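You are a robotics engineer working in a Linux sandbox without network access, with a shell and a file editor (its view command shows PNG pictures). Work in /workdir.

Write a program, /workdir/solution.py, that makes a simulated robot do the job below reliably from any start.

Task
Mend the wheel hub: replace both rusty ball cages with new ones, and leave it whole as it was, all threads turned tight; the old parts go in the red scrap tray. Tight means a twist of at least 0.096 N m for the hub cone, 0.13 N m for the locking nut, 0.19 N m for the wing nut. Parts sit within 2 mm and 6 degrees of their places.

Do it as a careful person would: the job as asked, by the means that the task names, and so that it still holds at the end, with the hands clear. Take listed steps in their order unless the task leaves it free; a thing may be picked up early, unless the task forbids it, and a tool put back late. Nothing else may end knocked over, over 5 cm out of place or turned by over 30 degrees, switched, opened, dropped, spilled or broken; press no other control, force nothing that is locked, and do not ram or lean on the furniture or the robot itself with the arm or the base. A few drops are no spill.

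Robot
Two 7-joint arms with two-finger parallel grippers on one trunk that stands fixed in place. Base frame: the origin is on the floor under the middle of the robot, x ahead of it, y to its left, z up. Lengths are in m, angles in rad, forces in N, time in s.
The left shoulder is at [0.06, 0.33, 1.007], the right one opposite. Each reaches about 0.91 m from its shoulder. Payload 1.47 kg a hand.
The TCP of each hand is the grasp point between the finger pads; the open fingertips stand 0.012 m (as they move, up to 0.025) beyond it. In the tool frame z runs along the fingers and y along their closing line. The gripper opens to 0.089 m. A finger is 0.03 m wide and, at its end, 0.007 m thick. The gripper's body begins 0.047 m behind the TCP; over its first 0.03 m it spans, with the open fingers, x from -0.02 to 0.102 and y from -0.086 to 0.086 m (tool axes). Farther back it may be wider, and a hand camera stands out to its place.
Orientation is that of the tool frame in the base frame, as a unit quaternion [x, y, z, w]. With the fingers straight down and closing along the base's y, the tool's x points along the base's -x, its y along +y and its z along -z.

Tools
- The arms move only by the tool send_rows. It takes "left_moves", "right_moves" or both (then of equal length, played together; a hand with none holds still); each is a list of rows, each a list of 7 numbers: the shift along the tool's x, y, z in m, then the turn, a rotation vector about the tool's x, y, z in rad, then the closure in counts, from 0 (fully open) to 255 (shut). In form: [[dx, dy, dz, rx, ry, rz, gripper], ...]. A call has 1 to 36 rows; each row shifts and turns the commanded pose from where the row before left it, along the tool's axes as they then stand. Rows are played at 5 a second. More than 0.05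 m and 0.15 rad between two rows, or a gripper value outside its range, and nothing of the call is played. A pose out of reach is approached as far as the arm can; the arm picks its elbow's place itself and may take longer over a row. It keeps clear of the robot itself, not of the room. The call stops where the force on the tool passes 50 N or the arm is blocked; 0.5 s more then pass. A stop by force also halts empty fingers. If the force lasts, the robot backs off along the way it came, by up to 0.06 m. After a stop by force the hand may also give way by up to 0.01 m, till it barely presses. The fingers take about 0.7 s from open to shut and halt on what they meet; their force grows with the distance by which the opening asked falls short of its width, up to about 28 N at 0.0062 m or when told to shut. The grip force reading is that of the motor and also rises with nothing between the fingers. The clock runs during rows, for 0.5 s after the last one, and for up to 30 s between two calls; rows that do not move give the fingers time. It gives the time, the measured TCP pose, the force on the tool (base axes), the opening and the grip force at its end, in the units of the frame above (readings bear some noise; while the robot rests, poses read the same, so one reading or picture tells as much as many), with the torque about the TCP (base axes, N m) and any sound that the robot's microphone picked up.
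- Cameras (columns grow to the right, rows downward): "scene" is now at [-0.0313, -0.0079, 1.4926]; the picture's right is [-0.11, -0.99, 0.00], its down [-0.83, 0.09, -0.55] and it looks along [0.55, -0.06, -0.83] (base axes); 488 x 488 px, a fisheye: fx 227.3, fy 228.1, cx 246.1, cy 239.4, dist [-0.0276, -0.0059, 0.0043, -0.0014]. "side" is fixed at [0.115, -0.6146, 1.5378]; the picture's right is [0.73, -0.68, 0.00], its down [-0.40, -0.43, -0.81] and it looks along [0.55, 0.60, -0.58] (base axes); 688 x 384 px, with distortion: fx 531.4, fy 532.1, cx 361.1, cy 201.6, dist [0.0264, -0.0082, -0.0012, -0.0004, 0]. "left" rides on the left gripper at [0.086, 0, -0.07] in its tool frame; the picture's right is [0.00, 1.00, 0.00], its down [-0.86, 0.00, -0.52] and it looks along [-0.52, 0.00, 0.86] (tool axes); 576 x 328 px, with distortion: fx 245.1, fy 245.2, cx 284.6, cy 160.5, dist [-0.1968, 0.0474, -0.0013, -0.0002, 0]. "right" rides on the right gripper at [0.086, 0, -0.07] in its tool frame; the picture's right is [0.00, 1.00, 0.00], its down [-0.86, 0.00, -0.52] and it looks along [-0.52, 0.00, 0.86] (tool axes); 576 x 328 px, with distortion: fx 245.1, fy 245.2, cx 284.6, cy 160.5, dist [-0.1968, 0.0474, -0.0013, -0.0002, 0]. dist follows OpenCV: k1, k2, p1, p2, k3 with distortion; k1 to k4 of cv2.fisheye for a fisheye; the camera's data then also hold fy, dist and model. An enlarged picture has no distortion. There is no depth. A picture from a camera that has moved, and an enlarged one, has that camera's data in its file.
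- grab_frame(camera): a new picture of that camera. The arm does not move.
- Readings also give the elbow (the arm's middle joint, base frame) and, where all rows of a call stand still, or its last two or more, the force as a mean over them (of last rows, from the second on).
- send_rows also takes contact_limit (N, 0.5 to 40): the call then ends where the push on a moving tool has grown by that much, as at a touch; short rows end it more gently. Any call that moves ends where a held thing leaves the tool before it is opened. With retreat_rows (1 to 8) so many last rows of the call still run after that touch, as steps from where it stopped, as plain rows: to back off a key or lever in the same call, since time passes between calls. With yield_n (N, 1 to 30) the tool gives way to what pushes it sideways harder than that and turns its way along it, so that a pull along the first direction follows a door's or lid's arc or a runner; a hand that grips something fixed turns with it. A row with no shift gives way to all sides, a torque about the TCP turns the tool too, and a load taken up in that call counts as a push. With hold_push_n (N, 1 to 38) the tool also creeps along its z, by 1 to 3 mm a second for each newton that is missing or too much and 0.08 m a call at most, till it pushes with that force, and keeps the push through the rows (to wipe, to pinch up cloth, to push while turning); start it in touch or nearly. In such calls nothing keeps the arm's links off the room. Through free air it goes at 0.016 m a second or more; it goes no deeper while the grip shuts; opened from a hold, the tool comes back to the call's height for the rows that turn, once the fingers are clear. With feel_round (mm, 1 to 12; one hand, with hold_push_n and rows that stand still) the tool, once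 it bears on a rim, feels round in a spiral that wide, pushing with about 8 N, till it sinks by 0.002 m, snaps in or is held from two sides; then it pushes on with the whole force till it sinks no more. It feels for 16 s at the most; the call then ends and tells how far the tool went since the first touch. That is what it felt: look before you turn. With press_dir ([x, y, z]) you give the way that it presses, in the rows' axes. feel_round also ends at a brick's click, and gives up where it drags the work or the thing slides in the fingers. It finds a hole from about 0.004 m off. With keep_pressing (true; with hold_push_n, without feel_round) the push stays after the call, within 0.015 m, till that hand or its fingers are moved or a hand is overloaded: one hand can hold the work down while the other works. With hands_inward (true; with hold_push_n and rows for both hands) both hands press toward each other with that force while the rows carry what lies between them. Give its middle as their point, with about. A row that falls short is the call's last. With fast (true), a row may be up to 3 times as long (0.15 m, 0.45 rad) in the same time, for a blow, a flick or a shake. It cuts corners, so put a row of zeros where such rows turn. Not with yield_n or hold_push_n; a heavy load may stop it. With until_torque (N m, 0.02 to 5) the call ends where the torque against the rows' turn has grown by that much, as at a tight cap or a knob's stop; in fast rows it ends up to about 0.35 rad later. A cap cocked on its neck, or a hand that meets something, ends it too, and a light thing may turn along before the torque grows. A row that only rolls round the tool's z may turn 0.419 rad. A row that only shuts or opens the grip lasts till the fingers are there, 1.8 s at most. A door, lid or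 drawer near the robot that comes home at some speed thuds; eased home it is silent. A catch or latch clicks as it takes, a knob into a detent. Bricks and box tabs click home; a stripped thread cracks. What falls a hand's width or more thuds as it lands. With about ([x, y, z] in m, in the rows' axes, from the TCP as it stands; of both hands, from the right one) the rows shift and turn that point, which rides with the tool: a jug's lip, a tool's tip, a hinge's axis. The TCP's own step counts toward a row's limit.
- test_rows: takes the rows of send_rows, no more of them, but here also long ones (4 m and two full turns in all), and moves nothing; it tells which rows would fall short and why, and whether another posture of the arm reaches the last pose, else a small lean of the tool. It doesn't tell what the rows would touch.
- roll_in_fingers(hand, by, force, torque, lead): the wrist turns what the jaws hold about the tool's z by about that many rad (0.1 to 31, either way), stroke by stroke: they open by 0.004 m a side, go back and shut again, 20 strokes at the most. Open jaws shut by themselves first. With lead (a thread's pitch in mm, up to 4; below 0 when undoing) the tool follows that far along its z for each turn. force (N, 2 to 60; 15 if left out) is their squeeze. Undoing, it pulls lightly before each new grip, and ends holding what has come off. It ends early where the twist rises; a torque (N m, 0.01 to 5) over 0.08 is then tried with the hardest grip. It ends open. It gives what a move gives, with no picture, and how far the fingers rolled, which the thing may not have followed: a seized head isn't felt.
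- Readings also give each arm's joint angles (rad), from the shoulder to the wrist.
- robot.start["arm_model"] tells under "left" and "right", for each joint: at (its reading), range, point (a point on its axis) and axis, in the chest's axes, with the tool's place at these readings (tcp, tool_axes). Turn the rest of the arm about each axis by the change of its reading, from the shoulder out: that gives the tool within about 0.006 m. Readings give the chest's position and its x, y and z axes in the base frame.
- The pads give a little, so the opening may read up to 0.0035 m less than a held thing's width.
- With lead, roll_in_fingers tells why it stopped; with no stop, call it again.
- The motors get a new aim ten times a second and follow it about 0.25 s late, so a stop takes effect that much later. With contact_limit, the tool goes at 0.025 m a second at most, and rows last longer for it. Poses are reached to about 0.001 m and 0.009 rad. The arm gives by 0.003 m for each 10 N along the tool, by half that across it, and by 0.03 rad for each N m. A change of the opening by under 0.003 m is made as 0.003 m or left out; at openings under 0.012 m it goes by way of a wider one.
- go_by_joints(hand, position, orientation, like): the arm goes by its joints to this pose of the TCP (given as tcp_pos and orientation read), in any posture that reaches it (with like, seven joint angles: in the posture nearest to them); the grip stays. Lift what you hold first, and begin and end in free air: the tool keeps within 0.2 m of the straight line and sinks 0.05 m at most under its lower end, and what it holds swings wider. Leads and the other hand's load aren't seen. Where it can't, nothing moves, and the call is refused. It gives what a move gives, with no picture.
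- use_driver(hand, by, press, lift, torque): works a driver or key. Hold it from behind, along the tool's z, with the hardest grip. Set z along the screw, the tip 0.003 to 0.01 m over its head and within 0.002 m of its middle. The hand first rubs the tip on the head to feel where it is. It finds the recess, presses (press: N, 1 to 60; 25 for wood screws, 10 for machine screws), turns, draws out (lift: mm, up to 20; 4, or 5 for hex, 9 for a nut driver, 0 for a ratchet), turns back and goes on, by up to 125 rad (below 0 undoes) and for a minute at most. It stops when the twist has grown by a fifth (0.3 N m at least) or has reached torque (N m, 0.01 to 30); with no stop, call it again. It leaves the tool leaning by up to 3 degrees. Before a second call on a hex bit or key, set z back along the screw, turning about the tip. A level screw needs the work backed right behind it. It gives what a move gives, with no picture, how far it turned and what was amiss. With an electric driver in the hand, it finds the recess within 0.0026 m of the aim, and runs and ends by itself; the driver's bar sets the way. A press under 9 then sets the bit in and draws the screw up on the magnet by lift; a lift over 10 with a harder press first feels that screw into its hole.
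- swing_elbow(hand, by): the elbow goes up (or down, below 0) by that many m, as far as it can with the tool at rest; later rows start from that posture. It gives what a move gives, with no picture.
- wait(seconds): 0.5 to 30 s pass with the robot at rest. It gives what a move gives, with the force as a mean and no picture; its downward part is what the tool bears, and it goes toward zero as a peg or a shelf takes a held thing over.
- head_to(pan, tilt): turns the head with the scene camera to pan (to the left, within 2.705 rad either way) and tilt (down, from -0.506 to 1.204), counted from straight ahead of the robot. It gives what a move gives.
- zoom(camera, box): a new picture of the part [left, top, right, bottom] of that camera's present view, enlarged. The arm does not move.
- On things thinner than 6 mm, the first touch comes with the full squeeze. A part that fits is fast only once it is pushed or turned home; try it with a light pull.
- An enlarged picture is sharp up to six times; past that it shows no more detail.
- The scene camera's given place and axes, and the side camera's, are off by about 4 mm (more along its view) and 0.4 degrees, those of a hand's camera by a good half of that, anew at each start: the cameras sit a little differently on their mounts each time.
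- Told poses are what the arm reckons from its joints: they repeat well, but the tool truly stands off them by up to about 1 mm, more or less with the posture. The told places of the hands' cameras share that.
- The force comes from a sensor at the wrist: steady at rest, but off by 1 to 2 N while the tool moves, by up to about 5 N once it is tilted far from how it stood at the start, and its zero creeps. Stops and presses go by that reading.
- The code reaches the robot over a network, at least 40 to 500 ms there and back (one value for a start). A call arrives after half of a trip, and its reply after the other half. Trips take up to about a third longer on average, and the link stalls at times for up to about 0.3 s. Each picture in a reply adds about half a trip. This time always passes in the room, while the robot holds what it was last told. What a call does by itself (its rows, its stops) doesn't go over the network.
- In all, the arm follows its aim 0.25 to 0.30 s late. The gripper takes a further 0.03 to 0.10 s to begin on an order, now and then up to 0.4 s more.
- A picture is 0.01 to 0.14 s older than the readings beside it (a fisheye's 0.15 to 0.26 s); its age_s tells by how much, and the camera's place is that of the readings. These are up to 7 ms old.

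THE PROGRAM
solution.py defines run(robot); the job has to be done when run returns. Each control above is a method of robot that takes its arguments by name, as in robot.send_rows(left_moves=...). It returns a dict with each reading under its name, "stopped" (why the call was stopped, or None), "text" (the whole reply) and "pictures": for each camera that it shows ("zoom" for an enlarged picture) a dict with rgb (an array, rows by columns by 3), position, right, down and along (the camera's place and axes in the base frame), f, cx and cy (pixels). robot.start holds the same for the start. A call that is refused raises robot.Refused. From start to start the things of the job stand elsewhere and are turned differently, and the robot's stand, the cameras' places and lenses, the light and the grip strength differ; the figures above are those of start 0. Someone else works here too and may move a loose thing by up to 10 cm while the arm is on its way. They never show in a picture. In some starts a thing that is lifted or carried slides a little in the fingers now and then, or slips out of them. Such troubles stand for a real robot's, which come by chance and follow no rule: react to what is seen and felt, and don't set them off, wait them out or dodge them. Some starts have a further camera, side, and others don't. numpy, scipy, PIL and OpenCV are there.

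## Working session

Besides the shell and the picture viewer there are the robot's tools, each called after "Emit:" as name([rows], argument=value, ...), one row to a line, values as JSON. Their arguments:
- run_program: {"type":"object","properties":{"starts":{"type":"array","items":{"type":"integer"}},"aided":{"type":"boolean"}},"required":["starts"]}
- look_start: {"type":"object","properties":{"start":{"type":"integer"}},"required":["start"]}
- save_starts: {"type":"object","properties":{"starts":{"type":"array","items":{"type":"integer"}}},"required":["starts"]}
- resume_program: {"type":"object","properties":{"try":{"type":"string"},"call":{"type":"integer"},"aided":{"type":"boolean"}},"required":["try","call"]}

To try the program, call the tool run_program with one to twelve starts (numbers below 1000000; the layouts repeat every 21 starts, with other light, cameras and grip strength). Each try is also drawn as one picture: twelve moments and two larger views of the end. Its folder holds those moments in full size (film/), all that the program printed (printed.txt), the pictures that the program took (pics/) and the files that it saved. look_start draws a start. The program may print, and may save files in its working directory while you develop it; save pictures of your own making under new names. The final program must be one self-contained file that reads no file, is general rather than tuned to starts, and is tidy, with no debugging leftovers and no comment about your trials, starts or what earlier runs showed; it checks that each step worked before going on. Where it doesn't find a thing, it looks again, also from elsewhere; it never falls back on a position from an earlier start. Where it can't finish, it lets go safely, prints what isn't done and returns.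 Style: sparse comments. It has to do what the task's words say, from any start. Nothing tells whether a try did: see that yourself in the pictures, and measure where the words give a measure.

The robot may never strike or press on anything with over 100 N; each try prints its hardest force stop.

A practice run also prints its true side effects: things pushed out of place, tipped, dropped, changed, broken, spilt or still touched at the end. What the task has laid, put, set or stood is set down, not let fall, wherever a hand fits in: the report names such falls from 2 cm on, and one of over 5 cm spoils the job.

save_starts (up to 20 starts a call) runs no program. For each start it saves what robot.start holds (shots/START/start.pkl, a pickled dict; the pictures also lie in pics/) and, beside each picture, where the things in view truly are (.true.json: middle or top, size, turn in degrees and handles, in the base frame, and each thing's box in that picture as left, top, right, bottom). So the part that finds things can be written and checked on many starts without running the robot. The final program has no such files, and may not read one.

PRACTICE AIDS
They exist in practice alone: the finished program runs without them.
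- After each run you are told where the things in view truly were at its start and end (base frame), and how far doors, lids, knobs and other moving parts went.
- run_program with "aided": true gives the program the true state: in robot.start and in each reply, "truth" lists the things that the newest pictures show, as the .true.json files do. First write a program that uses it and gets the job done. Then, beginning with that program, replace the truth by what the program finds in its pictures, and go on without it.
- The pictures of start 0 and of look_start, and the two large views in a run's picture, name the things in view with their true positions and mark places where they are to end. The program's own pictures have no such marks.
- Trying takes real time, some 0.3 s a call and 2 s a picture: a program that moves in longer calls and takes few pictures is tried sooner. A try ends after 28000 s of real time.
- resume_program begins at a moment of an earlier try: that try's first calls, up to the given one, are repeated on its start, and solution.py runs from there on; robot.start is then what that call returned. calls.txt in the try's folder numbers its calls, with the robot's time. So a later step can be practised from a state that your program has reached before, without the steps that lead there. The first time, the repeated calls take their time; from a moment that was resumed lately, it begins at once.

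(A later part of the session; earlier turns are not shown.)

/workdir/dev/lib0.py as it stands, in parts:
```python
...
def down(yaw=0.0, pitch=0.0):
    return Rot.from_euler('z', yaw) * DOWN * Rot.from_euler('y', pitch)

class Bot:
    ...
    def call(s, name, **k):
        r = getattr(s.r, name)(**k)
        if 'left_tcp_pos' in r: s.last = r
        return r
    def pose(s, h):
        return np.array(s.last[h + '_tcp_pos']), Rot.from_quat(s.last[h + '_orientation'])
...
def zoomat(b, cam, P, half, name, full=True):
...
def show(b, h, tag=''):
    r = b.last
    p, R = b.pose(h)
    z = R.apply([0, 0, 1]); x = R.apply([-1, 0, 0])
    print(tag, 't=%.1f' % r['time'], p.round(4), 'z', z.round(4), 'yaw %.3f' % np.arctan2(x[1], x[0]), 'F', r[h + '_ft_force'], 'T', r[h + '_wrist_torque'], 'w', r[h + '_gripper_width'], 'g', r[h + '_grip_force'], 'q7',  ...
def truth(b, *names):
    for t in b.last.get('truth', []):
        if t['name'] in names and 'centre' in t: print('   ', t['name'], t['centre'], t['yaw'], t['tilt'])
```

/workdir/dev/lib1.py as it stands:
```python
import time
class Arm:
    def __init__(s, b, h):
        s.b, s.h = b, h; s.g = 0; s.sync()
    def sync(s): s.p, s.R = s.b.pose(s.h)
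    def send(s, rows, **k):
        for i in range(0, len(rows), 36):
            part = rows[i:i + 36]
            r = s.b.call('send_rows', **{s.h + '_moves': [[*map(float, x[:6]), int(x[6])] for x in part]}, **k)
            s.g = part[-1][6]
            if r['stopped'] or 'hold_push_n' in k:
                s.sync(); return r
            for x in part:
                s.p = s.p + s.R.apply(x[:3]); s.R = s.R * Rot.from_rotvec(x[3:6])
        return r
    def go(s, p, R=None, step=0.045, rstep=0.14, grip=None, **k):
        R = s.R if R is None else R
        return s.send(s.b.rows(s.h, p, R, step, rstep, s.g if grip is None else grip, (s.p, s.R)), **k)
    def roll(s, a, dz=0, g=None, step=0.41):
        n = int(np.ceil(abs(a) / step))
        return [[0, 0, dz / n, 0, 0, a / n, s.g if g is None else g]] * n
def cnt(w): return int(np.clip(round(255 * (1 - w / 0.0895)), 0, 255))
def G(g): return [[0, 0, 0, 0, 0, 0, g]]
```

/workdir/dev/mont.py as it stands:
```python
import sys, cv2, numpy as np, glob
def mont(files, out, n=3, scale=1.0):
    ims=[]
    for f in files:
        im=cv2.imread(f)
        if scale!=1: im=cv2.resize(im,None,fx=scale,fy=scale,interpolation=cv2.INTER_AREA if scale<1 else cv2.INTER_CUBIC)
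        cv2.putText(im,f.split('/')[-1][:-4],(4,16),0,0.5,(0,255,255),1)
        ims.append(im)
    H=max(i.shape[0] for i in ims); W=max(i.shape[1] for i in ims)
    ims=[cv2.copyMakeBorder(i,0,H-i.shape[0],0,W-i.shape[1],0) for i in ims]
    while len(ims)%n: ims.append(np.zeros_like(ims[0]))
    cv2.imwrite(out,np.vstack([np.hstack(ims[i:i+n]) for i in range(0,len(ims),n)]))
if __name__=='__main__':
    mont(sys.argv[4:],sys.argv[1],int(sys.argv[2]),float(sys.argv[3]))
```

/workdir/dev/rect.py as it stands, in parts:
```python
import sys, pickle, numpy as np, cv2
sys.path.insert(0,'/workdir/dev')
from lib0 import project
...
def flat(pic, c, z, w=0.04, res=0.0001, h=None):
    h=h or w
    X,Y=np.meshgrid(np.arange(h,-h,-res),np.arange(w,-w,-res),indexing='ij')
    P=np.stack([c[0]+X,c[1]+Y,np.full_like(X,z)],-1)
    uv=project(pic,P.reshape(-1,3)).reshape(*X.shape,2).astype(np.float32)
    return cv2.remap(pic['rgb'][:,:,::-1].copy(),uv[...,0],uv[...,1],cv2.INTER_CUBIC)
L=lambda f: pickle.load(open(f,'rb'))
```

```bash
cd /workdir/runs/005_start0; grep -v -E "position|times;|^\[\{" printed.txt | cut -c1-200
```

```text
 t=6.0 [0.65   0.1497 1.0006] z [-0.0028  0.     -1.    ] yaw 1.568 F [0.3, -0.1, 0.9] T [0.01, 0.04, -0.01] w 0.0369 g 0.1 q7 -1.491 None
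 t=7.0 [0.6497 0.1495 0.9407] z [-0.0042  0.0014 -1.    ] yaw 1.571 F [0.1, -0.3, 0.5] T [0.04, 0.01, 0.01] w 0.0369 g 0.1 q7 -1.506 None
turn 0 t=9.8 [0.6499 0.1503 0.9412] z [ 0.      0.0028 -1.    ] yaw -1.572 F [-0.2, 0.7, 0.1] T [0.0, 0.03, -0.01] w 0.0188 g 27.3 q7 1.428 None
    wing nut [0.65, 0.15, 0.925] 66.0 0
    wing nut [0.65, 0.15, 0.925] 66.0 0
  pull t=11.1 [0.65   0.1503 0.9412] z [ 0.      0.0028 -1.    ] yaw -1.572 F [0.3, 0.3, -2.0] T [0.02, -0.02, -0.01] w 0.0188 g 28.2 q7 1.428 None
  back t=14.1 [0.6499 0.1498 0.9416] z [ 0.      0.0028 -1.    ] yaw 1.568 F [0.0, 0.2, -0.1] T [-0.04, 0.0, 0.0] w 0.0788 g 0.1 q7 -1.518 None
23.26140022277832
turn 1 t=17.1 [0.6501 0.15   0.942 ] z [ 0.0014 -0.0014 -1.    ] yaw -1.568 F [-0.2, 0.4, -0.1] T [0.01, 0.0, -0.02] w 0.0188 g 28.5 q7 1.428 None
    wing nut [0.65, 0.15, 0.926] -114.0 0
  pull t=18.3 [0.6501 0.15   0.9419] z [ 0.     -0.0028 -1.    ] yaw -1.571 F [0.3, 0.2, -2.3] T [0.02, 0.02, 0.01] w 0.0188 g 28.3 q7 1.428 None
  back t=21.3 [0.6499 0.1509 0.9422] z [ 0.0014  0.0042 -1.    ] yaw 1.571 F [-0.3, 0.1, 0.2] T [-0.01, -0.06, -0.01] w 0.0788 g 0.0 q7 -1.517 None
39.414429664611816
turn 2 t=24.3 [0.65   0.1496 0.9428] z [-0.     -0.0028 -1.    ] yaw -1.574 F [0.2, 0.0, 0.0] T [-0.02, -0.01, -0.03] w 0.0188 g 27.9 q7 1.435 None
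    wing nut [0.65, 0.15, 0.926] 66.0 0
  pull t=25.5 [0.65   0.1497 0.9428] z [-0.     -0.0028 -1.    ] yaw -1.574 F [0.3, -0.1, -2.6] T [-0.02, 0.0, 0.0] w 0.0188 g 27.9 q7 1.433 None
  back t=28.5 [0.65   0.1501 0.9432] z [ 0.0014  0.0042 -1.    ] yaw 1.569 F [0.3, 0.1, 0.2] T [-0.02, 0.03, 0.0] w 0.0788 g 0.1 q7 -1.518 None
54.92240905761719
turn 3 t=31.5 [0.65   0.15   0.9437] z [ 0.0014 -0.0042 -1.    ] yaw -1.568 F [0.4, 0.8, 0.3] T [-0.04, 0.01, -0.04] w 0.0188 g 27.6 q7 1.436 None
    wing nut [0.65, 0.15, 0.927] -113.0 0
  pull t=32.7 [0.65   0.15   0.9438] z [ 0.0014 -0.0042 -1.    ] yaw -1.568 F [0.3, 0.5, -2.0] T [-0.04, -0.01, -0.01] w 0.0188 g 28.1 q7 1.435 None
  back t=35.7 [0.6502 0.15   0.9443] z [ 0.0014  0.0014 -1.    ] yaw 1.565 F [0.4, 0.1, -0.2] T [-0.02, 0.05, 0.01] w 0.0788 g 0.0 q7 -1.522 None
71.66429352760315
turn 4 t=38.7 [0.6501 0.1499 0.9444] z [-0.0014 -0.0014 -1.    ] yaw -1.568 F [0.2, 0.7, 0.3] T [-0.06, 0.0, -0.02] w 0.0188 g 28.2 q7 1.433 None
    wing nut [0.65, 0.15, 0.927] 67.0 0
    wing nut [0.65, 0.15, 0.927] 67.0 0
  pull t=40.0 [0.6501 0.1499 0.9444] z [-0.0014 -0.0014 -1.    ] yaw -1.571 F [0.2, 0.7, -1.9] T [-0.08, -0.01, 0.0] w 0.0188 g 28.2 q7 1.431 None
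  back t=43.0 [0.65   0.1498 0.9448] z [ 0.      0.0028 -1.    ] yaw 1.565 F [-0.1, 0.3, 0.4] T [-0.04, -0.02, 0.01] w 0.0788 g 0.0 q7 -1.522 None
89.02082014083862
turn 5 t=45.8 [0.65   0.1502 0.9455] z [-0.     -0.0028 -1.    ] yaw -1.574 F [0.2, 0.5, 0.3] T [0.02, -0.01, -0.01] w 0.0188 g 28.1 q7 1.431 None
    wing nut [0.65, 0.15, 0.928] -113.0 0
  pull t=47.0 [0.65   0.1503 0.9455] z [-0.     -0.0028 -1.    ] yaw -1.574 F [0.2, 0.0, -2.1] T [0.04, -0.03, 0.01] w 0.0188 g 27.7 q7 1.431 None
  back t=50.0 [0.65   0.1504 0.9458] z [ 0.      0.0028 -1.    ] yaw 1.568 F [-0.3, -0.1, 0.2] T [0.02, -0.05, -0.01] w 0.0784 g 0.2 q7 -1.518 None
105.79451179504395
turn 6 t=53.0 [0.6498 0.1499 0.9462] z [ 0.0028 -0.0028 -1.    ] yaw -1.568 F [0.7, 0.3, 0.2] T [-0.03, 0.01, -0.02] w 0.0188 g 27.6 q7 1.431 None
    wing nut [0.65, 0.15, 0.928] 67.0 0
  pull t=54.2 [0.6498 0.1499 0.9462] z [ 0.0042 -0.0042 -1.    ] yaw -1.569 F [0.3, 0.3, -1.9] T [-0.02, 0.0, 0.01] w 0.0188 g 27.9 q7 1.431 None
  back t=57.5 [0.6498 0.1504 0.9467] z [-0.0014 -0.0042 -1.    ] yaw 1.568 F [0.1, 0.2, 0.3] T [-0.02, 0.0, -0.01] w 0.0788 g 0.0 q7 -1.524 None
123.43673753738403
turn 7 t=60.5 [0.6501 0.1499 0.9475] z [ 0.0014 -0.0014 -1.    ] yaw -1.568 F [-0.3, 0.6, 0.3] T [-0.04, 0.01, -0.01] w 0.0188 g 27.6 q7 1.433 None
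    wing nut [0.65, 0.15, 0.929] -112.0 0
  pull t=61.7 [0.6501 0.1499 0.9475] z [-0.0014 -0.0014 -1.    ] yaw -1.571 F [0.3, 0.4, -1.8] T [-0.04, 0.0, 0.01] w 0.0188 g 27.6 q7 1.433 None
  back t=64.7 [0.6498 0.1503 0.9479] z [ 0.      0.0028 -1.    ] yaw 1.565 F [0.1, -0.1, 0.3] T [0.0, 0.02, 0.0] w 0.0788 g 0.0 q7 -1.522 None
139.1535460948944
turn 8 t=67.7 [0.6501 0.1498 0.948 ] z [ 0.      0.0028 -1.    ] yaw -1.571 F [-0.2, 0.4, 0.3] T [-0.08, 0.0, 0.0] w 0.0188 g 27.8 q7 1.433 None
    wing nut [0.65, 0.15, 0.929] 68.0 0
    wing nut [0.65, 0.15, 0.929] 68.0 0
  pull t=69.0 [0.6501 0.1498 0.948 ] z [-0.0028  0.0028 -1.    ] yaw -1.572 F [0.4, 0.3, -2.4] T [-0.06, 0.09, 0.02] w 0.0188 g 28.0 q7 1.433 None
  back t=72.0 [0.6501 0.1499 0.9483] z [ 0.      0.0028 -1.    ] yaw 1.565 F [-0.1, 0.1, 0.1] T [-0.02, -0.03, 0.0] w 0.0784 g 0.1 q7 -1.52 None
154.65510773658752
turn 9 t=75.0 [0.65   0.1502 0.9489] z [-0.0014  0.0042 -1.    ] yaw -1.572 F [0.0, 0.7, 0.3] T [0.01, 0.06, -0.01] w 0.0188 g 27.9 q7 1.435 None
    wing nut [0.65, 0.15, 0.93] -112.0 0
  pull t=76.2 [0.65   0.1503 0.9489] z [-0.0028  0.     -1.    ] yaw -1.574 F [0.6, 0.3, -2.1] T [0.01, 0.03, -0.01] w 0.0188 g 28.4 q7 1.433 None
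  back t=79.2 [0.6502 0.1498 0.9494] z [-0.     -0.0028 -1.    ] yaw 1.569 F [-0.5, -0.6, -0.3] T [0.08, -0.08, 0.0] w 0.0784 g 0.0 q7 -1.518 None
169.74240565299988
turn 10 t=82.2 [0.6499 0.1503 0.9495] z [ 0.  0. -1.] yaw -1.571 F [-0.3, 0.9, 0.2] T [-0.02, 0.04, -0.05] w 0.0188 g 27.3 q7 1.431 None
    wing nut [0.65, 0.15, 0.93] 68.0 0
  pull t=83.4 [0.6499 0.1504 0.9496] z [ 0.     -0.0028 -1.    ] yaw -1.571 F [0.3, 0.3, -1.8] T [0.01, 0.0, 0.0] w 0.0188 g 27.7 q7 1.431 None
  back t=86.4 [0.6497 0.1495 0.9494] z [ 0.      0.0028 -1.    ] yaw 1.564 F [-0.1, 0.2, -0.2] T [-0.03, -0.02, 0.0] w 0.0788 g 0.1 q7 -1.522 None
185.3285427093506
turn 11 t=89.4 [0.6498 0.15   0.95  ] z [-0.     -0.0028 -1.    ] yaw -1.572 F [0.1, 0.5, 0.3] T [-0.02, 0.08, -0.04] w 0.0188 g 28.0 q7 1.435 None
    wing nut [0.65, 0.15, 0.931] -112.0 0
  pull t=90.6 [0.6498 0.1501 0.95  ] z [-0.     -0.0028 -1.    ] yaw -1.572 F [0.5, 0.2, -2.3] T [0.0, 0.03, 0.0] w 0.0188 g 27.9 q7 1.435 None
  back t=93.8 [0.6497 0.1495 0.9505] z [ 0.      0.0028 -1.    ] yaw 1.564 F [0.2, -0.2, -0.2] T [0.02, 0.01, -0.01] w 0.0784 g 0.1 q7 -1.522 None
200.45086336135864
turn 12 t=96.8 [0.6499 0.1497 0.9519] z [ 0.0042  0.0014 -1.    ] yaw -1.565 F [-0.1, 1.2, 0.4] T [0.01, 0.04, 0.0] w 0.0188 g 27.5 q7 1.438 None
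    wing nut [0.65, 0.149, 0.932] 69.0 0
    wing nut [0.65, 0.149, 0.932] 69.0 0
  pull t=98.1 [0.6499 0.1497 0.9522] z [ 0.0028  0.     -1.    ] yaw -1.569 F [0.0, 0.6, 0.1] T [-0.03, 0.01, 0.0] w 0.0188 g 27.8 q7 1.435 None
  back t=101.1 [0.6498 0.1496 0.951 ] z [ 0.      0.0028 -1.    ] yaw 1.565 F [-0.2, 0.4, -0.3] T [-0.06, -0.04, 0.01] w 0.0784 g 0.0 q7 -1.524 None
216.3108525276184
turn 13 t=104.1 [0.6499 0.1496 0.9522] z [ 0.0028 -0.     -1.    ] yaw -1.574 F [0.2, 0.2, 0.2] T [-0.04, 0.02, 0.0] w 0.0188 g 27.8 q7 1.429 None
    wing nut [0.65, 0.15, 0.932] -110.0 0
  pull t=105.3 [0.6498 0.1501 0.9532] z [ 0.0028 -0.     -1.    ] yaw -1.574 F [0.1, 0.0, 0.2] T [-0.01, 0.02, 0.0] w 0.0188 g 27.7 q7 1.431 None
  back t=108.5 [0.65   0.1496 0.9525] z [ 0.      0.0028 -1.    ] yaw 1.568 F [-0.1, 0.1, 0.1] T [-0.03, -0.03, -0.01] w 0.0784 g 0.1 q7 -1.52 None
231.82602977752686
turn 14 t=111.5 [0.6496 0.1497 0.9529] z [ 0.0042  0.0014 -1.    ] yaw -1.569 F [-0.1, 1.3, 0.2] T [-0.02, -0.02, 0.0] w 0.0184 g 28.0 q7 1.435 None
    wing nut [0.65, 0.149, 0.932] 71.0 0
  pull t=112.7 [0.6498 0.1497 0.9539] z [ 0.0028 -0.     -1.    ] yaw -1.574 F [0.1, 0.6, 0.2] T [-0.03, 0.0, 0.0] w 0.0184 g 28.2 q7 1.433 None
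  back t=115.9 [0.65   0.15   0.9531] z [ 0.      0.0028 -1.    ] yaw 1.571 F [0.1, 0.1, 0.0] T [-0.01, 0.0, 0.01] w 0.0788 g 0.1 q7 -1.517 None
248.24899411201477
turn 15 t=118.9 [0.6499 0.1496 0.9536] z [ 0.0042 -0.0014 -1.    ] yaw -1.574 F [0.2, -0.1, 0.0] T [0.0, 0.02, 0.0] w 0.0184 g 27.9 q7 1.431 None
    wing nut [0.65, 0.15, 0.931] -108.0 0
  pull t=120.1 [0.6498 0.1497 0.9542] z [ 0.0014 -0.0014 -1.    ] yaw -1.574 F [-0.2, 0.1, 0.0] T [-0.02, -0.03, 0.0] w 0.0184 g 27.7 q7 1.429 None
  back t=123.1 [0.6498 0.1496 0.954 ] z [ 0.      0.0028 -1.    ] yaw 1.569 F [0.2, 0.0, 0.1] T [0.0, 0.01, 0.0] w 0.0784 g 0.1 q7 -1.518 None
263.8993785381317
```

```bash
cd /workdir; cat > /tmp/a.py <<'E'
import sys; sys.path.insert(0,'/workdir/dev')
from rect import *
p=L('runs/003_start0/pegs1_full.pkl')
im=flat(p,(0.62,0.40),0.771,w=0.16,h=0.10,res=0.0002)
for x in np.arange(0.53,0.72,0.01):
    y=int((0.72-x)/0.0002); cv2.line(im,(0,y),(20,y),(0,255,0)); cv2.putText(im,'%.2f'%x,(22,y+4),0,0.4,(0,255,0))
for yy in np.arange(0.25,0.56,0.01):
    x=int((0.56-yy)/0.0002); cv2.line(im,(x,0),(x,20),(0,255,0)); cv2.putText(im,'%.2f'%yy,(x-14,32),0,0.4,(0,255,0))
cv2.imwrite('/tmp/v/m.png',im)
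E
python3 /tmp/a.py
```

```text
(no output)
```

View /tmp/v/m.png

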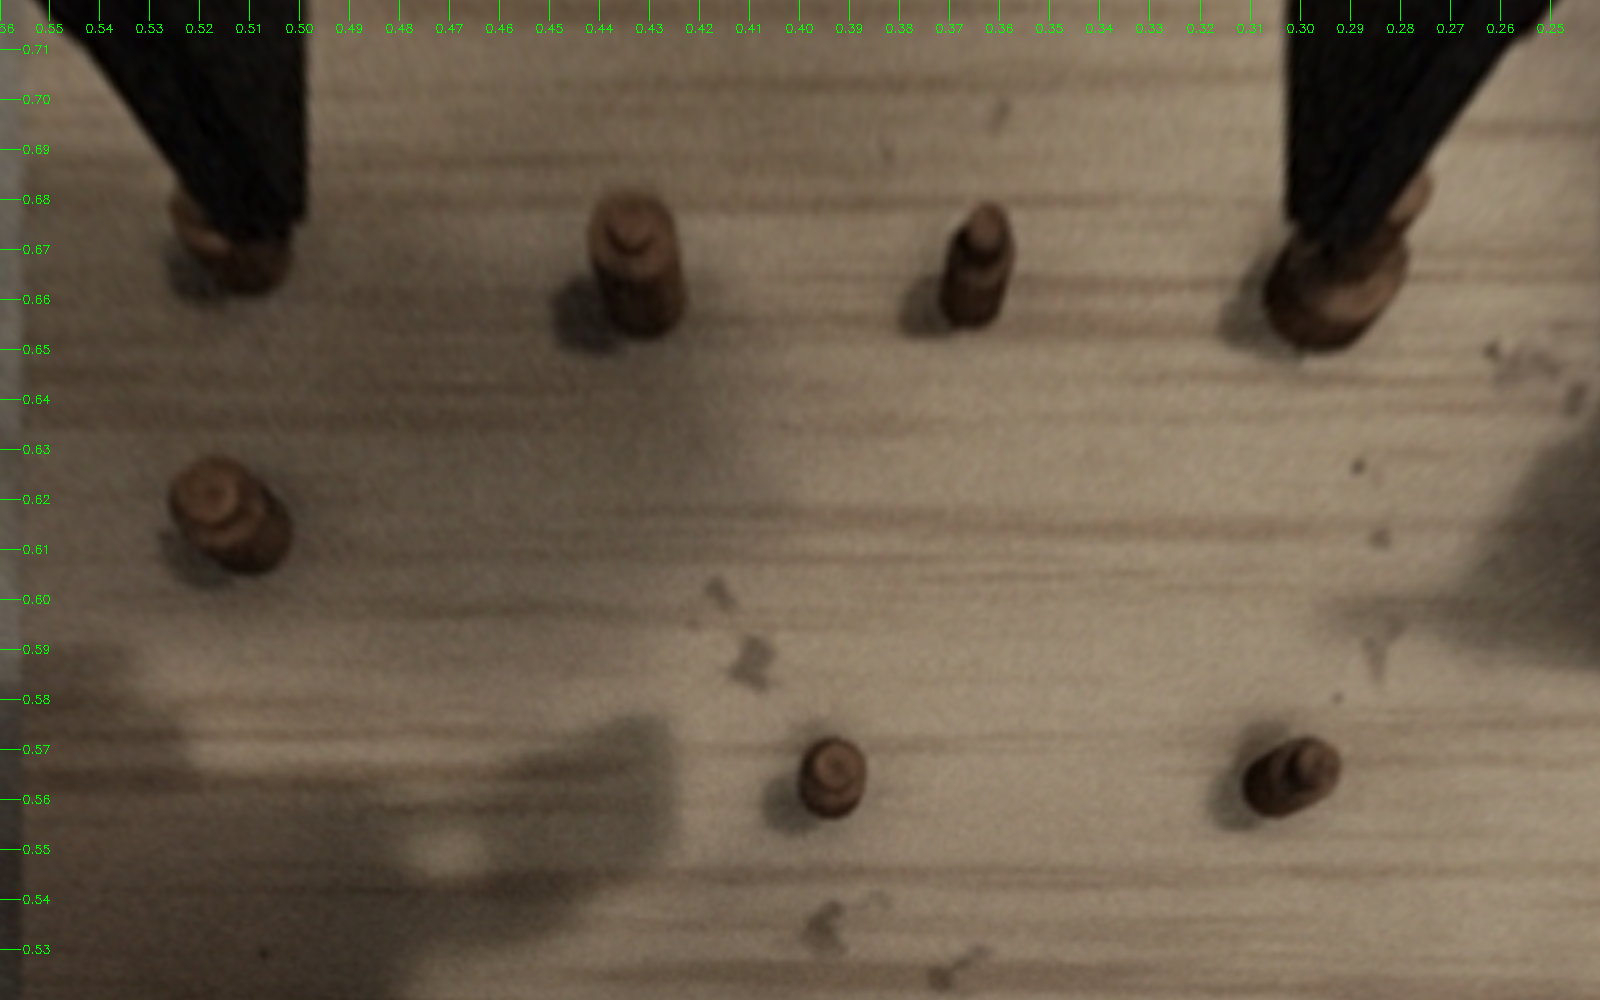

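```bash
cd /workdir; sed -i "s/    print(name, u, v, z\['rgb'\].shape.*$/    pass/" dev/lib0.py; cat > dev/e4.py <<'E'
def run(robot):
    b = Bot(robot); t0 = time.time()
    zoom = lambda *a: zoomat(b, *a)
    L, Rr = Arm(b, 'left'), Arm(b, 'right')
    S = lambda tag='': show(b, 'left', tag)
    H = np.array([0.65, 0.15, 0]); Z = np.array([0, 0, 1.])
    L.g = 30
    def absolute(p, R):
        r = b.call('go_by_joints', hand='left', position=[float(x) for x in p], orientation=[float(x) for x in R.as_quat()], like=b.last['left_joint angles'])
        L.p, L.R = np.array(p, float), R; S('abs')
    def park(xy, z, g):
        L.go([*L.p[:2], 0.985]); L.go([*xy, 0.985]); L.go([*xy, z + 0.006]); S('over')
        r = L.go([*xy, z - 0.003], step=0.001, contact_limit=2); S('down'); print(r['text'].split('\n')[0])
        L.send(G(g)); S('open')
        L.go(L.p + 0.03 * Z); S('up'); print('cmd', L.p)
        absolute([*xy, 0.86], down(np.pi / 2))
    absolute(H + 0.947 * Z, down(np.pi / 2 - 0.3))
    L.send(G(255)); S('grip')
    park((0.60, 0.33), 0.759 + 0.028, 150); truth(b, 'wing nut')
    for w in (0.0, 0.02, 0.035, 0.05):
        L.go([0.56, 0.25, 0.80], grip=cnt(w))
        L.go([0.56, 0.25, 0.79]);
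        L.go([0.56, 0.25, 0.775], step=0.001, contact_limit=3); S('tip %.3f' % w)
    L.go([0.56, 0.25, 0.99], grip=150)
    absolute(H + 0.99 * Z, down(0.0))
    zoom('left', H + 0.91 * Z, 35, 'locknut', False)
    L.go(H + 0.9325 * Z, grip=cnt(0.027)); S('at nut')
    A = np.radians(300)
    for k in range(12):
        L.send(G(255)); 
        if k == 0:
            S('grip')
            for j in range(4):
                L.send(L.roll(-0.1, 0, 255)); S('  break'); truth(b, 'locking nut')
            L.send(L.roll(-A + 0.4, -0.001 * A / 6.283, 255))
        else:
            L.send(L.roll(-A, -0.001 * A / 6.283, 255))
        S('turn %d' % k); truth(b, 'locking nut')
        if k >= 4:
            z0 = b.last['left_tcp_pos'][2]
            L.send([[0, 0, -0.002, 0, 0, 0, 255]] + G(255)); S('  pull')
            if b.last['left_tcp_pos'][2] - z0 > 0.001: break
            L.send([[0, 0, 0.002, 0, 0, 0, 255]])
        g = cnt(0.027)
        t = b.last['time']
        try:
            L.send(G(g) + L.roll(A, 0, g, step=1.2), fast=True)
        except robot.Refused as e:
            if k == 0: print(e)
            L.send(G(g) + L.roll(A, 0, g))
        if k < 2: S('  back')
    L.go([*L.p[:2], 0.985]); L.send(L.roll(A - np.pi / 2))
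    park((0.60, 0.40), 0.759 + 0.0275, 150); truth(b, 'locking nut')
    L.go([*L.p[:2], 0.99]); L.go(H + 0.99 * Z, grip=cnt(0.047))
    zoom('left', H + 0.90 * Z, 35, 'shield', False)
    L.go(H + 0.920 * Z); L.send(G(255)); S('shield')
    L.go(H + 0.985 * Z); zoom('left', H + 0.95 * Z, 80, 'shield_held', False)
    park((0.60, 0.47), 0.759 + 0.028, cnt(0.047)); truth(b, 'dust shield')
    L.go([*L.p[:2], 0.99]); L.go(H + 0.99 * Z, down(0), grip=cnt(0.06))
    zoom('left', H + 0.90 * Z, 35, 'cone', False)
    zoom('right', H + 0.91 * Z, 35, 'cone_side', False)
    print([t for t in b.last['truth'] if 'cone' in t['name']])
    print(time.time() - t0)
E
cat dev/lib0.py dev/lib1.py dev/e4.py > solution.py
```

```text
(no output)
```

Emit:
resume_program(try="005_start0", call=57, aided=true)

```text
start 0: the program ran to its end; ended at 269 s after 98 calls; force stops 0; side effects: hb lock on the floor; picture: runs/006_start0/film.png
truly, at the start (base frame, m): new ball cage middle [0.545, 0.0, 0.774], turned -90.0 degrees; hub shell middle [0.65, 0.15, 0.85], turned -90.0 degrees; new ball cage middle [0.545, -0.06, 0.774], turned -90.0 degrees; dust shield middle [0.65, 0.15, 0.898], turned -90.0 degrees; locking nut middle [0.65, 0.15, 0.909], turned -90.0 degrees; wing nut middle [0.65, 0.15, 0.925], turned -90.0 degrees; red scrap tray top [0.653, -0.016, 0.763], turned -19.0 degrees; red scrap tray middle [0.653, -0.016, 0.771], turned -19.0 degrees
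truly, at the end (base frame, m): new ball cage middle [0.545, 0.0, 0.774], turned -90.0 degrees; hub shell middle [0.65, 0.15, 0.85], turned -90.0 degrees; new ball cage middle [0.545, -0.06, 0.774], turned -90.0 degrees; dust shield middle [0.6, 0.469, 0.765], turned -105.0 degrees; hub cone middle [0.65, 0.15, 0.894], turned -90.0 degrees; locking nut middle [0.348, -0.308, 0.004], turned 60.0 degrees; wing nut middle [0.6, 0.33, 0.77], turned -107.0 degrees; rusty ball cage middle [0.65, 0.15, 0.886], turned -90.0 degrees; red scrap tray top [0.653, -0.016, 0.763], turned -19.0 degrees; axle jig middle [0.65, 0.15, 0.848], turned -90.0 degrees; red scrap tray middle [0.653, -0.016, 0.771], turned -19.0 degrees; hub board middle [0.61, 0.15, 0.767], turned -90.0 degrees; box spanner middle [0.878, 0.102, 0.767], turned -72.0 degrees; pliers handle middle [0.874, 0.01, 0.755], turned to -0.0 degrees (shut -6.0, open 32.0); pliers middle [0.866, 0.006, 0.755], turned -90.0 degrees; leaflet middle [0.841, -0.235, 0.883], turned -90.0 degrees
truly, parts that move: pliers handle turns from -6 (shut) to 32 (open) degrees: -0 at the start, -0 to -0 on the way, -0 at the end; ninth length of chain turns from -100 (shut) to 100 (open) degrees: -0 at the start, -0 to -0 on the way, -0 at the end; derailleur cage turns from 0 (shut) to 70 (open) degrees: -0 at the start, -0 to -0 on the way, -0 at the end; third length of chain turns from -100 (shut) to 100 (open) degrees: -0 at the start, -0 to -0 on the way, -0 at the end; fourth length of chain turns from -100 (shut) to 100 (open) degrees: 0 at the start, 0 to 0 on the way, 0 at the end
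-1.0e+00] yaw -1.047 F [0.4, -0.4, 0.2] T [0.01, 0.06, 0.01] w 0.0168 g 27.5 q7 2.297 None
    locking nut [0.65, 0.15, 0.915] -150.0 0
  pull t=223.0 [0.6497 0.15   0.9417] z [ 4.5e-03 -3.0e-04 -1.0e+00] yaw -1.050 F [1.4, -0.6, -4.2] T [-0.02, 0.03, 0.0] w 0.0168 g 28.0 q7 2.293 None
turn 7 t=231.7 [0.6501 0.1496 0.9433] z [ 0.0035 -0.002  -1.    ] yaw -1.044 F [0.1, 0.0, -0.3] T [-0.01, 0.01, 0.0] w 0.0168 g 27.6 q7 2.302 None
    locking nut [0.65, 0.15, 0.916] 150.0 0
  pull t=232.7 [0.6502 0.1494 0.9451] z [ 0.0035 -0.002  -1.    ] yaw -1.047 F [0.1, 0.4, 0.3] T [-0.06, 0.01, 0.0] w 0.0168 g 27.9 q7 2.299 None
over t=240.4 [0.6008 0.3999 0.7926] z [ 0.0057 -0.0028 -1.    ] yaw 1.571 F [0.2, 0.2, 0.3] T [-0.03, 0.02, -0.02] w 0.0 g 22.9 q7 -1.642 None
down t=243.0 [0.6    0.3996 0.7834] z [ 0.0028 -0.0028 -1.    ] yaw 1.571 F [-0.1, 0.1, 0.1] T [-0.02, -0.04, -0.01] w 0.0 g 22.5 q7 -1.641 None
time: 243.0
open t=244.2 [0.6013 0.3999 0.7842] z [ 0.0085 -0.0028 -1.    ] yaw 1.571 F [2.7, 0.2, -0.3] T [0.0, -0.04, 0.01] w 0.0369 g 0.1 q7 -1.639 None
up t=245.1 [0.5997 0.3998 0.8132] z [ 0.0057 -0.0028 -1.    ] yaw 1.574 F [0.3, -0.1, 0.0] T [0.01, 0.04, 0.01] w 0.0369 g 0.1 q7 -1.648 None
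cmd [0.6    0.4    0.8135]
abs t=246.1 [0.6002 0.3995 0.8597] z [ 0.0042 -0.0014 -1.    ] yaw 1.571 F [-0.4, 0.4, -0.3] T [-0.07, -0.05, 0.01] w 0.0369 g 0.1 q7 -1.655 None
    locking nut [0.348, -0.308, 0.004] 60.0 180
shield t=253.1 [0.6496 0.1503 0.9202] z [ 0.0028  0.     -1.    ] yaw 1.571 F [0.0, 0.4, 0.4] T [-0.03, 0.02, 0.01] w 0.0348 g 28.0 q7 -1.183 None
over t=259.1 [0.5999 0.47   0.7924] z [ 0.0014  0.0014 -1.    ] yaw 1.571 F [0.0, 0.1, 0.1] T [-0.02, 0.0, 0.01] w 0.0335 g 27.7 q7 -1.787 None
down t=261.7 [0.5998 0.4696 0.784 ] z [ 0.  0. -1.] yaw 1.571 F [0.2, 0.4, 0.9] T [-0.05, 0.04, 0.01] w 0.0335 g 28.0 q7 -1.785 None
time: 261.7
open t=262.7 [0.5997 0.4696 0.7839] z [ 0.  0. -1.] yaw 1.571 F [0.2, 0.3, 0.2] T [-0.04, 0.03, 0.01] w 0.046 g 0.0 q7 -1.785 None
up t=263.5 [0.5992 0.4691 0.8133] z [ 0.  0. -1.] yaw 1.571 F [-0.1, 0.1, -0.2] T [-0.02, -0.01, 0.01] w 0.046 g 0.1 q7 -1.789 None
cmd [0.6   0.47  0.814]
abs t=264.4 [0.6004 0.4704 0.8599] z [ 0.0014  0.0014 -1.    ] yaw 1.574 F [-0.2, 0.0, -0.1] T [0.01, -0.03, 0.0] w 0.0464 g 0.1 q7 -1.82 None
    dust shield [0.6, 0.469, 0.765] -105.0 0
[{'name': 'hub cone', 'centre': [0.65, 0.15, 0.894], 'size': [0.022, 0.022, 0.014], 'yaw': -90.0, 'tilt': 0, 'foot_top_z': [0.887, 0.901]}]
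257.9341821670532
```

```bash
cd /workdir/runs/; cd $(ls -d 006*); pwd; cut -c1-200 printed.txt | sed 's/  */ /g' | head -90
```

```text
/workdir/runs/006_start0
abs t=124.4 [0.6498 0.1498 0.947 ] z [-0.0032 -0.0024 -1. ] yaw 1.270 F [-0.4, 0.0, 0.2] T [-0.01, -0.05, 0.01] w 0.0784 g 0.1 q7 -1.759 None
grip t=125.8 [0.6499 0.1498 0.9472] z [-4.0e-04 -2.8e-03 -1.0e+00] yaw 1.270 F [0.0, 0.1, -0.2] T [-0.02, 0.01, 0.0] w 0.0188 g 28.3 q7 -1.758 None
over t=130.1 [0.6003 0.3301 0.7932] z [ 8.0e-04 -4.4e-03 -1.0e+00] yaw 1.270 F [0.0, 0.4, 0.4] T [-0.06, 0.0, 0.01] w 0.0188 g 27.9 q7 -2.149 None
down t=132.5 [0.5998 0.3299 0.7868] z [-0.0032 -0.0024 -1. ] yaw 1.271 F [0.2, 0.1, 0.2] T [-0.03, -0.01, 0.01] w 0.0188 g 28.5 q7 -2.152 stopped in row 9 (left hand): the force on the tool changed
time: 132.5
open t=133.5 [0.5998 0.3299 0.7868] z [-4.0e-04 -2.8e-03 -1.0e+00] yaw 1.271 F [0.0, 0.3, 0.1] T [-0.05, -0.01, 0.01] w 0.0369 g 0.1 q7 -2.152 None
up t=134.3 [0.5994 0.3296 0.8163] z [-4.0e-04 -2.8e-03 -1.0e+00] yaw 1.271 F [-0.2, 0.0, 0.2] T [-0.02, -0.04, 0.0] w 0.0369 g 0.0 q7 -2.119 None
cmd [0.5998 0.3299 0.8168]
abs t=135.5 [0.5999 0.3296 0.8603] z [ 0.0014 -0.0042 -1. ] yaw 1.568 F [-0.2, 0.1, 0.0] T [-0.02, -0.05, 0.0] w 0.0369 g 0.0 q7 -1.801 None
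 wing nut [0.6, 0.33, 0.77] -107.0 0
tip 0.000 t=140.1 [0.5607 0.25 0.7833] z [-0. -0.0028 -1. ] yaw 1.568 F [0.0, 0.1, 0.5] T [-0.04, -0.01, 0.01] w 0.0 g 22.2 q7 -1.686 stopped in row 10 (left hand): the force on the tool chan
tip 0.020 t=144.5 [0.5589 0.2499 0.784 ] z [-0. -0.0028 -1. ] yaw 1.568 F [0.0, 0.4, 0.4] T [-0.06, 0.02, 0.01] w 0.02 g 0.6 q7 -1.679 stopped in row 9 (left hand): the force on the tool change
tip 0.035 t=148.7 [0.5605 0.2499 0.7837] z [-0. -0.0028 -1. ] yaw 1.568 F [-0.1, 0.2, 0.9] T [-0.02, -0.02, 0.01] w 0.0348 g 0.1 q7 -1.676 stopped in row 10 (left hand): the force on the tool c
tip 0.050 t=153.9 [0.56 0.2503 0.7817] z [-0. -0.0028 -1. ] yaw 1.568 F [0.4, 0.3, 0.6] T [-0.04, 0.02, 0.0] w 0.05 g 0.0 q7 -1.674 stopped in row 12 (left hand): the force on the tool change
abs t=157.6 [0.6496 0.1503 0.9902] z [ 0.004 0.002 -1. ] yaw -0.002 F [-0.3, -0.2, 0.2] T [0.04, -0.03, 0.0] w 0.0369 g 0.0 q7 -2.697 None
at nut t=158.8 [0.65 0.1501 0.9326] z [ 0.004 0.002 -1. ] yaw 0.002 F [0.3, 0.0, 0.4] T [-0.01, 0.04, 0.0] w 0.0268 g 0.1 q7 -2.677 None
grip t=159.8 [0.6498 0.1497 0.9325] z [ 0.004 0.002 -1. ] yaw -0.000 F [-0.4, -1.2, 0.2] T [0.0, -0.07, -0.02] w 0.0168 g 27.8 q7 -2.679 None
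 break t=160.6 [0.6498 0.1497 0.9325] z [ 4.e-03 2.e-04 -1.e+00] yaw 0.096 F [0.3, -0.3, 0.5] T [-0.06, -0.01, -0.2] w 0.0172 g 28.1 q7 -2.588 None
 locking nut [0.65, 0.15, 0.909] -85.0 0
 break t=161.4 [0.6498 0.1497 0.9325] z [ 4.e-03 4.e-04 -1.e+00] yaw 0.192 F [0.0, 0.3, 0.2] T [-0.02, 0.06, -0.17] w 0.0172 g 28.1 q7 -2.499 None
 locking nut [0.65, 0.15, 0.909] -80.0 0
 break t=162.2 [0.6498 0.1498 0.9325] z [ 0.0023 -0.0017 -1. ] yaw 0.297 F [0.2, -0.1, 0.3] T [-0.06, 0.0, -0.14] w 0.0172 g 28.0 q7 -2.402 None
 locking nut [0.65, 0.15, 0.909] -74.0 0
 break t=163.0 [0.6498 0.1498 0.9325] z [ 0.0024 -0.0016 -1. ] yaw 0.392 F [0.2, 0.3, 0.2] T [-0.04, 0.0, -0.13] w 0.0172 g 28.3 q7 -2.309 None
 locking nut [0.65, 0.15, 0.909] -68.0 0
turn 0 t=166.8 [0.6498 0.1499 0.9332] z [ 0.0035 -0.002 -1. ] yaw -1.045 F [0.7, -0.1, -2.3] T [-0.04, -0.01, 0.02] w 0.0172 g 27.8 q7 2.283 None
 locking nut [0.65, 0.15, 0.91] -150.0 0
row 2 steps farther than a row can; nothing moved
 back t=171.3 [0.6503 0.15 0.9336] z [-0.004 0.002 -1. ] yaw 0.000 F [0.0, 0.1, 0.2] T [-0.01, -0.01, 0.0] w 0.0272 g 0.0 q7 -2.672 None
turn 1 t=176.3 [0.6502 0.1496 0.9341] z [ 0.0017 -0.001 -1. ] yaw -1.045 F [0.5, 0.1, -2.2] T [-0.08, -0.02, 0.02] w 0.0168 g 27.2 q7 2.288 None
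 locking nut [0.65, 0.15, 0.91] 150.0 0
 back t=179.9 [0.6499 0.1502 0.9361] z [ 0. 0.002 -1. ] yaw -0.006 F [0.1, 0.6, 0.2] T [-0.09, -0.02, -0.01] w 0.0272 g 0.0 q7 -2.686 None
turn 2 t=184.9 [0.6497 0.1502 0.9372] z [ 0.0037 0.0025 -1. ] yaw -1.043 F [-0.3, -0.7, 2.5] T [-0.02, -0.02, -0.02] w 0.0168 g 27.2 q7 2.288 None
 locking nut [0.65, 0.15, 0.911] 90.0 0
turn 3 t=192.8 [0.6499 0.1497 0.937 ] z [ 0.001 0.0017 -1. ] yaw -1.050 F [0.1, -0.2, 0.1] T [0.03, 0.01, -0.03] w 0.0168 g 28.1 q7 2.288 None
 locking nut [0.65, 0.15, 0.912] 30.0 0
turn 4 t=200.7 [0.65 0.1498 0.9382] z [ 0.0035 -0.002 -1. ] yaw -1.047 F [0.6, -1.5, 0.1] T [-0.07, 0.04, 0.0] w 0.0168 g 28.1 q7 2.283 None
 locking nut [0.65, 0.15, 0.913] -30.0 0
 pull t=201.7 [0.65 0.1497 0.9383] z [ 0.0017 -0.001 -1. ] yaw -1.049 F [1.1, -1.2, -4.0] T [-0.04, 0.02, 0.02] w 0.0168 g 27.5 q7 2.283 None
turn 5 t=211.1 [0.6498 0.1502 0.9392] z [ 0.0017 -0.001 -1. ] yaw -1.043 F [0.5, -0.2, -2.0] T [-0.03, -0.01, 0.02] w 0.0168 g 28.4 q7 2.293 None
 locking nut [0.65, 0.15, 0.914] -90.0 0
 pull t=212.1 [0.6498 0.1502 0.9392] z [ 0.0017 -0.001 -1. ] yaw -1.043 F [1.0, -0.5, -7.0] T [-0.01, -0.02, 0.02] w 0.0168 g 27.4 q7 2.293 None
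turn 6 t=222.0 [0.6497 0.15 0.9416] z [ 4.5e-03 -3.0e-04 -1.0e+00] yaw -1.047 F [0.4, -0.4, 0.2] T [0.01, 0.06, 0.01] w 0.0168 g 27.5 q7 2.297 None
 locking nut [0.65, 0.15, 0.915] -150.0 0
 pull t=223.0 [0.6497 0.15 0.9417] z [ 4.5e-03 -3.0e-04 -1.0e+00] yaw -1.050 F [1.4, -0.6, -4.2] T [-0.02, 0.03, 0.0] w 0.0168 g 28.0 q7 2.293 None
turn 7 t=231.7 [0.6501 0.1496 0.9433] z [ 0.0035 -0.002 -1. ] yaw -1.044 F [0.1, 0.0, -0.3] T [-0.01, 0.01, 0.0] w 0.0168 g 27.6 q7 2.302 None
 locking nut [0.65, 0.15, 0.916] 150.0 0
 pull t=232.7 [0.6502 0.1494 0.9451] z [ 0.0035 -0.002 -1. ] yaw -1.047 F [0.1, 0.4, 0.3] T [-0.06, 0.01, 0.0] w 0.0168 g 27.9 q7 2.299 None
over t=240.4 [0.6008 0.3999 0.7926] z [ 0.0057 -0.0028 -1. ] yaw 1.571 F [0.2, 0.2, 0.3] T [-0.03, 0.02, -0.02] w 0.0 g 22.9 q7 -1.642 None
down t=243.0 [0.6 0.3996 0.7834] z [ 0.0028 -0.0028 -1. ] yaw 1.571 F [-0.1, 0.1, 0.1] T [-0.02, -0.04, -0.01] w 0.0 g 22.5 q7 -1.641 None
time: 243.0
open t=244.2 [0.6013 0.3999 0.7842] z [ 0.0085 -0.0028 -1. ] yaw 1.571 F [2.7, 0.2, -0.3] T [0.0, -0.04, 0.01] w 0.0369 g 0.1 q7 -1.639 None
up t=245.1 [0.5997 0.3998 0.8132] z [ 0.0057 -0.0028 -1. ] yaw 1.574 F [0.3, -0.1, 0.0] T [0.01, 0.04, 0.01] w 0.0369 g 0.1 q7 -1.648 None
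cmd [0.6 0.4 0.8135]
abs t=246.1 [0.6002 0.3995 0.8597] z [ 0.0042 -0.0014 -1. ] yaw 1.571 F [-0.4, 0.4, -0.3] T [-0.07, -0.05, 0.01] w 0.0369 g 0.1 q7 -1.655 None
 locking nut [0.348, -0.308, 0.004] 60.0 180
shield t=253.1 [0.6496 0.1503 0.9202] z [ 0.0028 0. -1. ] yaw 1.571 F [0.0, 0.4, 0.4] T [-0.03, 0.02, 0.01] w 0.0348 g 28.0 q7 -1.183 None
over t=259.1 [0.5999 0.47 0.7924] z [ 0.0014 0.0014 -1. ] yaw 1.571 F [0.0, 0.1, 0.1] T [-0.02, 0.0, 0.01] w 0.0335 g 27.7 q7 -1.787 None
down t=261.7 [0.5998 0.4696 0.784 ] z [ 0. 0. -1.] yaw 1.571 F [0.2, 0.4, 0.9] T [-0.05, 0.04, 0.01] w 0.0335 g 28.0 q7 -1.785 None
time: 261.7
open t=262.7 [0.5997 0.4696 0.7839] z [ 0. 0. -1.] yaw 1.571 F [0.2, 0.3, 0.2] T [-0.04, 0.03, 0.01] w 0.046 g 0.0 q7 -1.785 None
up t=263.5 [0.5992 0.4691 0.8133] z [ 0. 0. -1.] yaw 1.571 F [-0.1, 0.1, -0.2] T [-0.02, -0.01, 0.01] w 0.046 g 0.1 q7 -1.789 None
cmd [0.6 0.47 0.814]
abs t=264.4 [0.6004 0.4704 0.8599] z [ 0.0014 0.0014 -1. ] yaw 1.574 F [-0.2, 0.0, -0.1] T [0.01, -0.03, 0.0] w 0.0464 g 0.1 q7 -1.82 None
 dust shield [0.6, 0.469, 0.765] -105.0 0
[{'name': 'hub cone', 'centre': [0.65, 0.15, 0.894], 'size': [0.022, 0.022, 0.014], 'yaw': -90.0, 'tilt': 0, 'foot_top_z': [0.887, 0.901]}]
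257.9341821670532
```

```bash
cd /workdir/runs/006_start0; python3 ../../dev/mont.py /tmp/v/m.png 3 1 locknut.png shield.png shield_held.png cone.png cone_side.png film/08*.png; ls film; tail -5 calls.txt
```

```text
00_0s.png
01_17s.png
02_39s.png
03_60s.png
04_82s.png
05_104s.png
06_119s.png
07_140s.png
08_167s.png
09_201s.png
10_236s.png
11_269s.png
144 268.8 s send_rows
145 268.8 s grab_frame
146 268.9 s zoom
147 269.0 s grab_frame
148 269.1 s zoom
```

View /tmp/v/m.png

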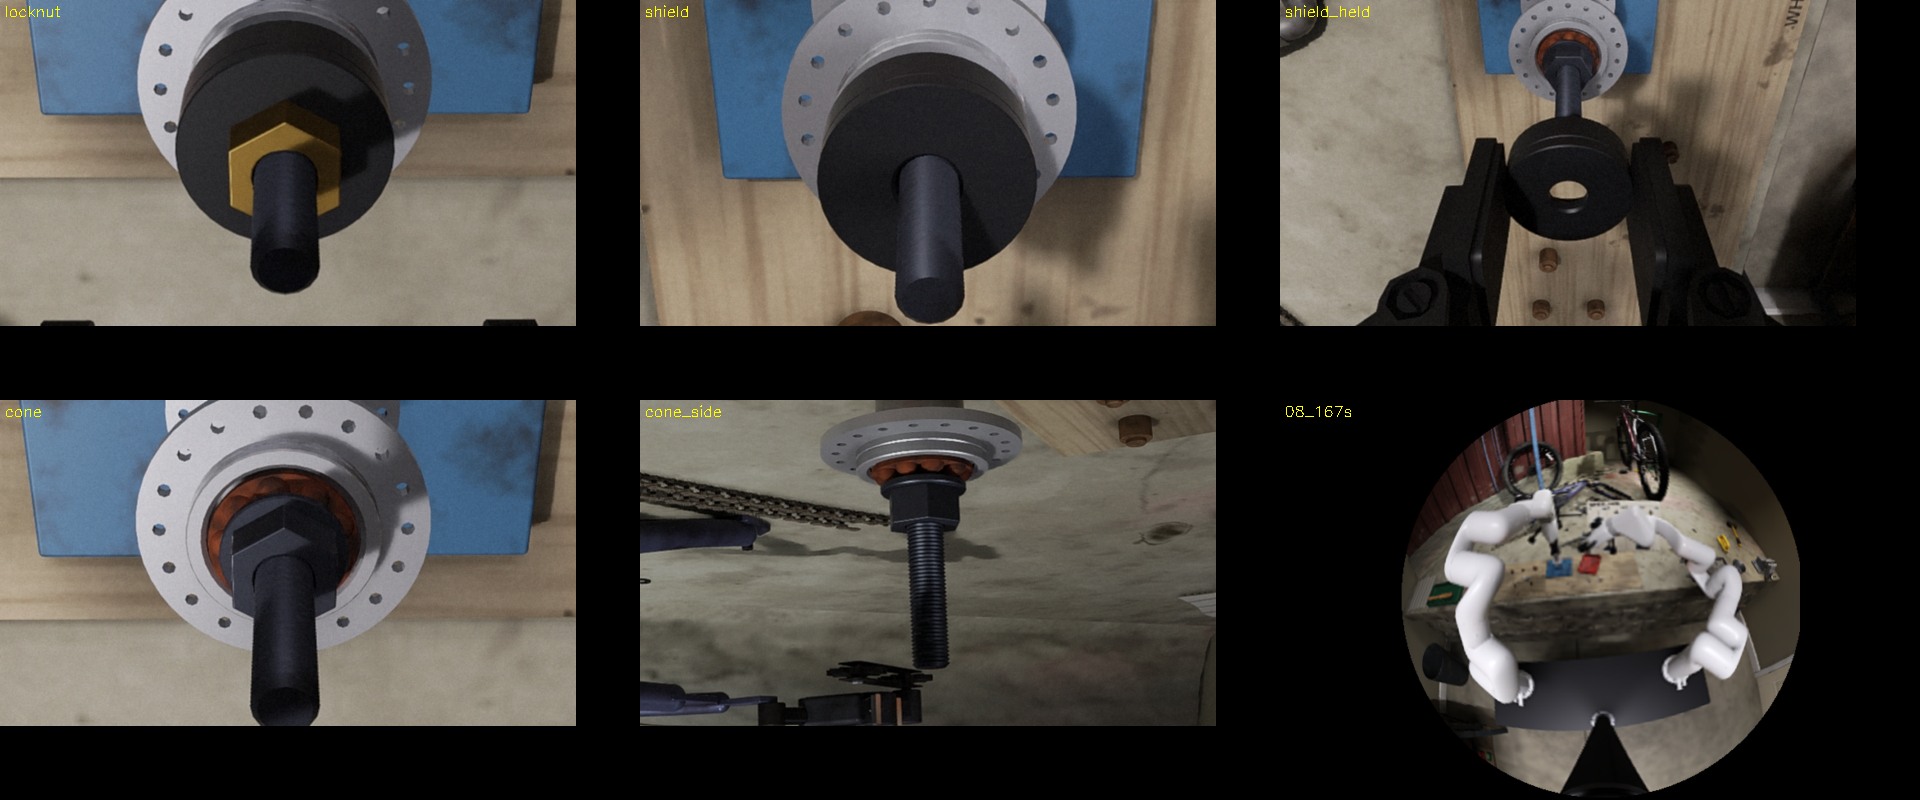

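```bash
cd /workdir; cat > dev/e5.py <<'E'
def run(robot):
    b = Bot(robot); t0 = time.time()
    L = Arm(b, 'left')
    def S(tag=''):
        p, R = b.pose('left'); r = b.last
        print('%-10s t=%.1f' % (tag, r['time']), ((p - L.p) * 1000).round(1), ((L.R.inv() * R).as_rotvec() * 1000).round(0), r['left_ft_force'], r['left_gripper_width'], r['stopped'] or '')
    H = np.array([t['centre'] for t in robot.start['truth'] if t['name'] == 'hub shell'][0]) * [1, 1, 0]; Z = np.array([0, 0, 1.])
    def absolute(p, R):
        r = b.call('go_by_joints', hand='left', position=[float(x) for x in p], orientation=[float(x) for x in R.as_quat()], like=b.last['left_joint angles'])
        L.p, L.R = np.array(p, float), R; S('abs')
    L.go(H + 0.985 * Z, down(np.pi / 2), grip=150); S('rows')
    for k in range(2):
        L.send(L.roll(-np.pi)); S('roll'); L.send(L.roll(np.pi)); S('back')
    for k in range(2):
        L.send(L.roll(-np.pi, -0.0005)); S('rolldz'); L.send(L.roll(np.pi)); S('back')
    for k in range(2):
        L.send(G(200) + L.roll(-np.pi, 0, 200)); S('g+roll'); L.send(G(150) + L.roll(np.pi, 0, 150)); S('g+back')
    L.go(H + 0.941 * Z); S('down')
    for k in range(3):
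        L.send(G(255)); S('grip')
        L.send(L.roll(-np.pi, -0.0005)); S('turn')
        L.send(G(30)); S('open')
        L.send(L.roll(np.pi)); S('back')
    for k in range(2):
        L.send(G(255) + L.roll(-np.pi, -0.0005, 255)); S('g+turn')
        L.send(G(30) + L.roll(np.pi, 0, 30)); S('o+back')
    L.send(G(255) + L.roll(-np.pi, -0.0005, 255)); S('g+turn')
    L.send(G(30)); S('open')
    q = list(b.last['left_joint angles']); q[6] -= np.pi
    R = down(np.pi / 2)
    r = b.call('go_by_joints', hand='left', position=[float(x) for x in L.p], orientation=[float(x) for x in R.as_quat()], like=q); L.R = R; S('joints')
    print(time.time() - t0)
E
cat dev/lib0.py dev/lib1.py dev/e5.py > solution.py
```

```text
(no output)
```

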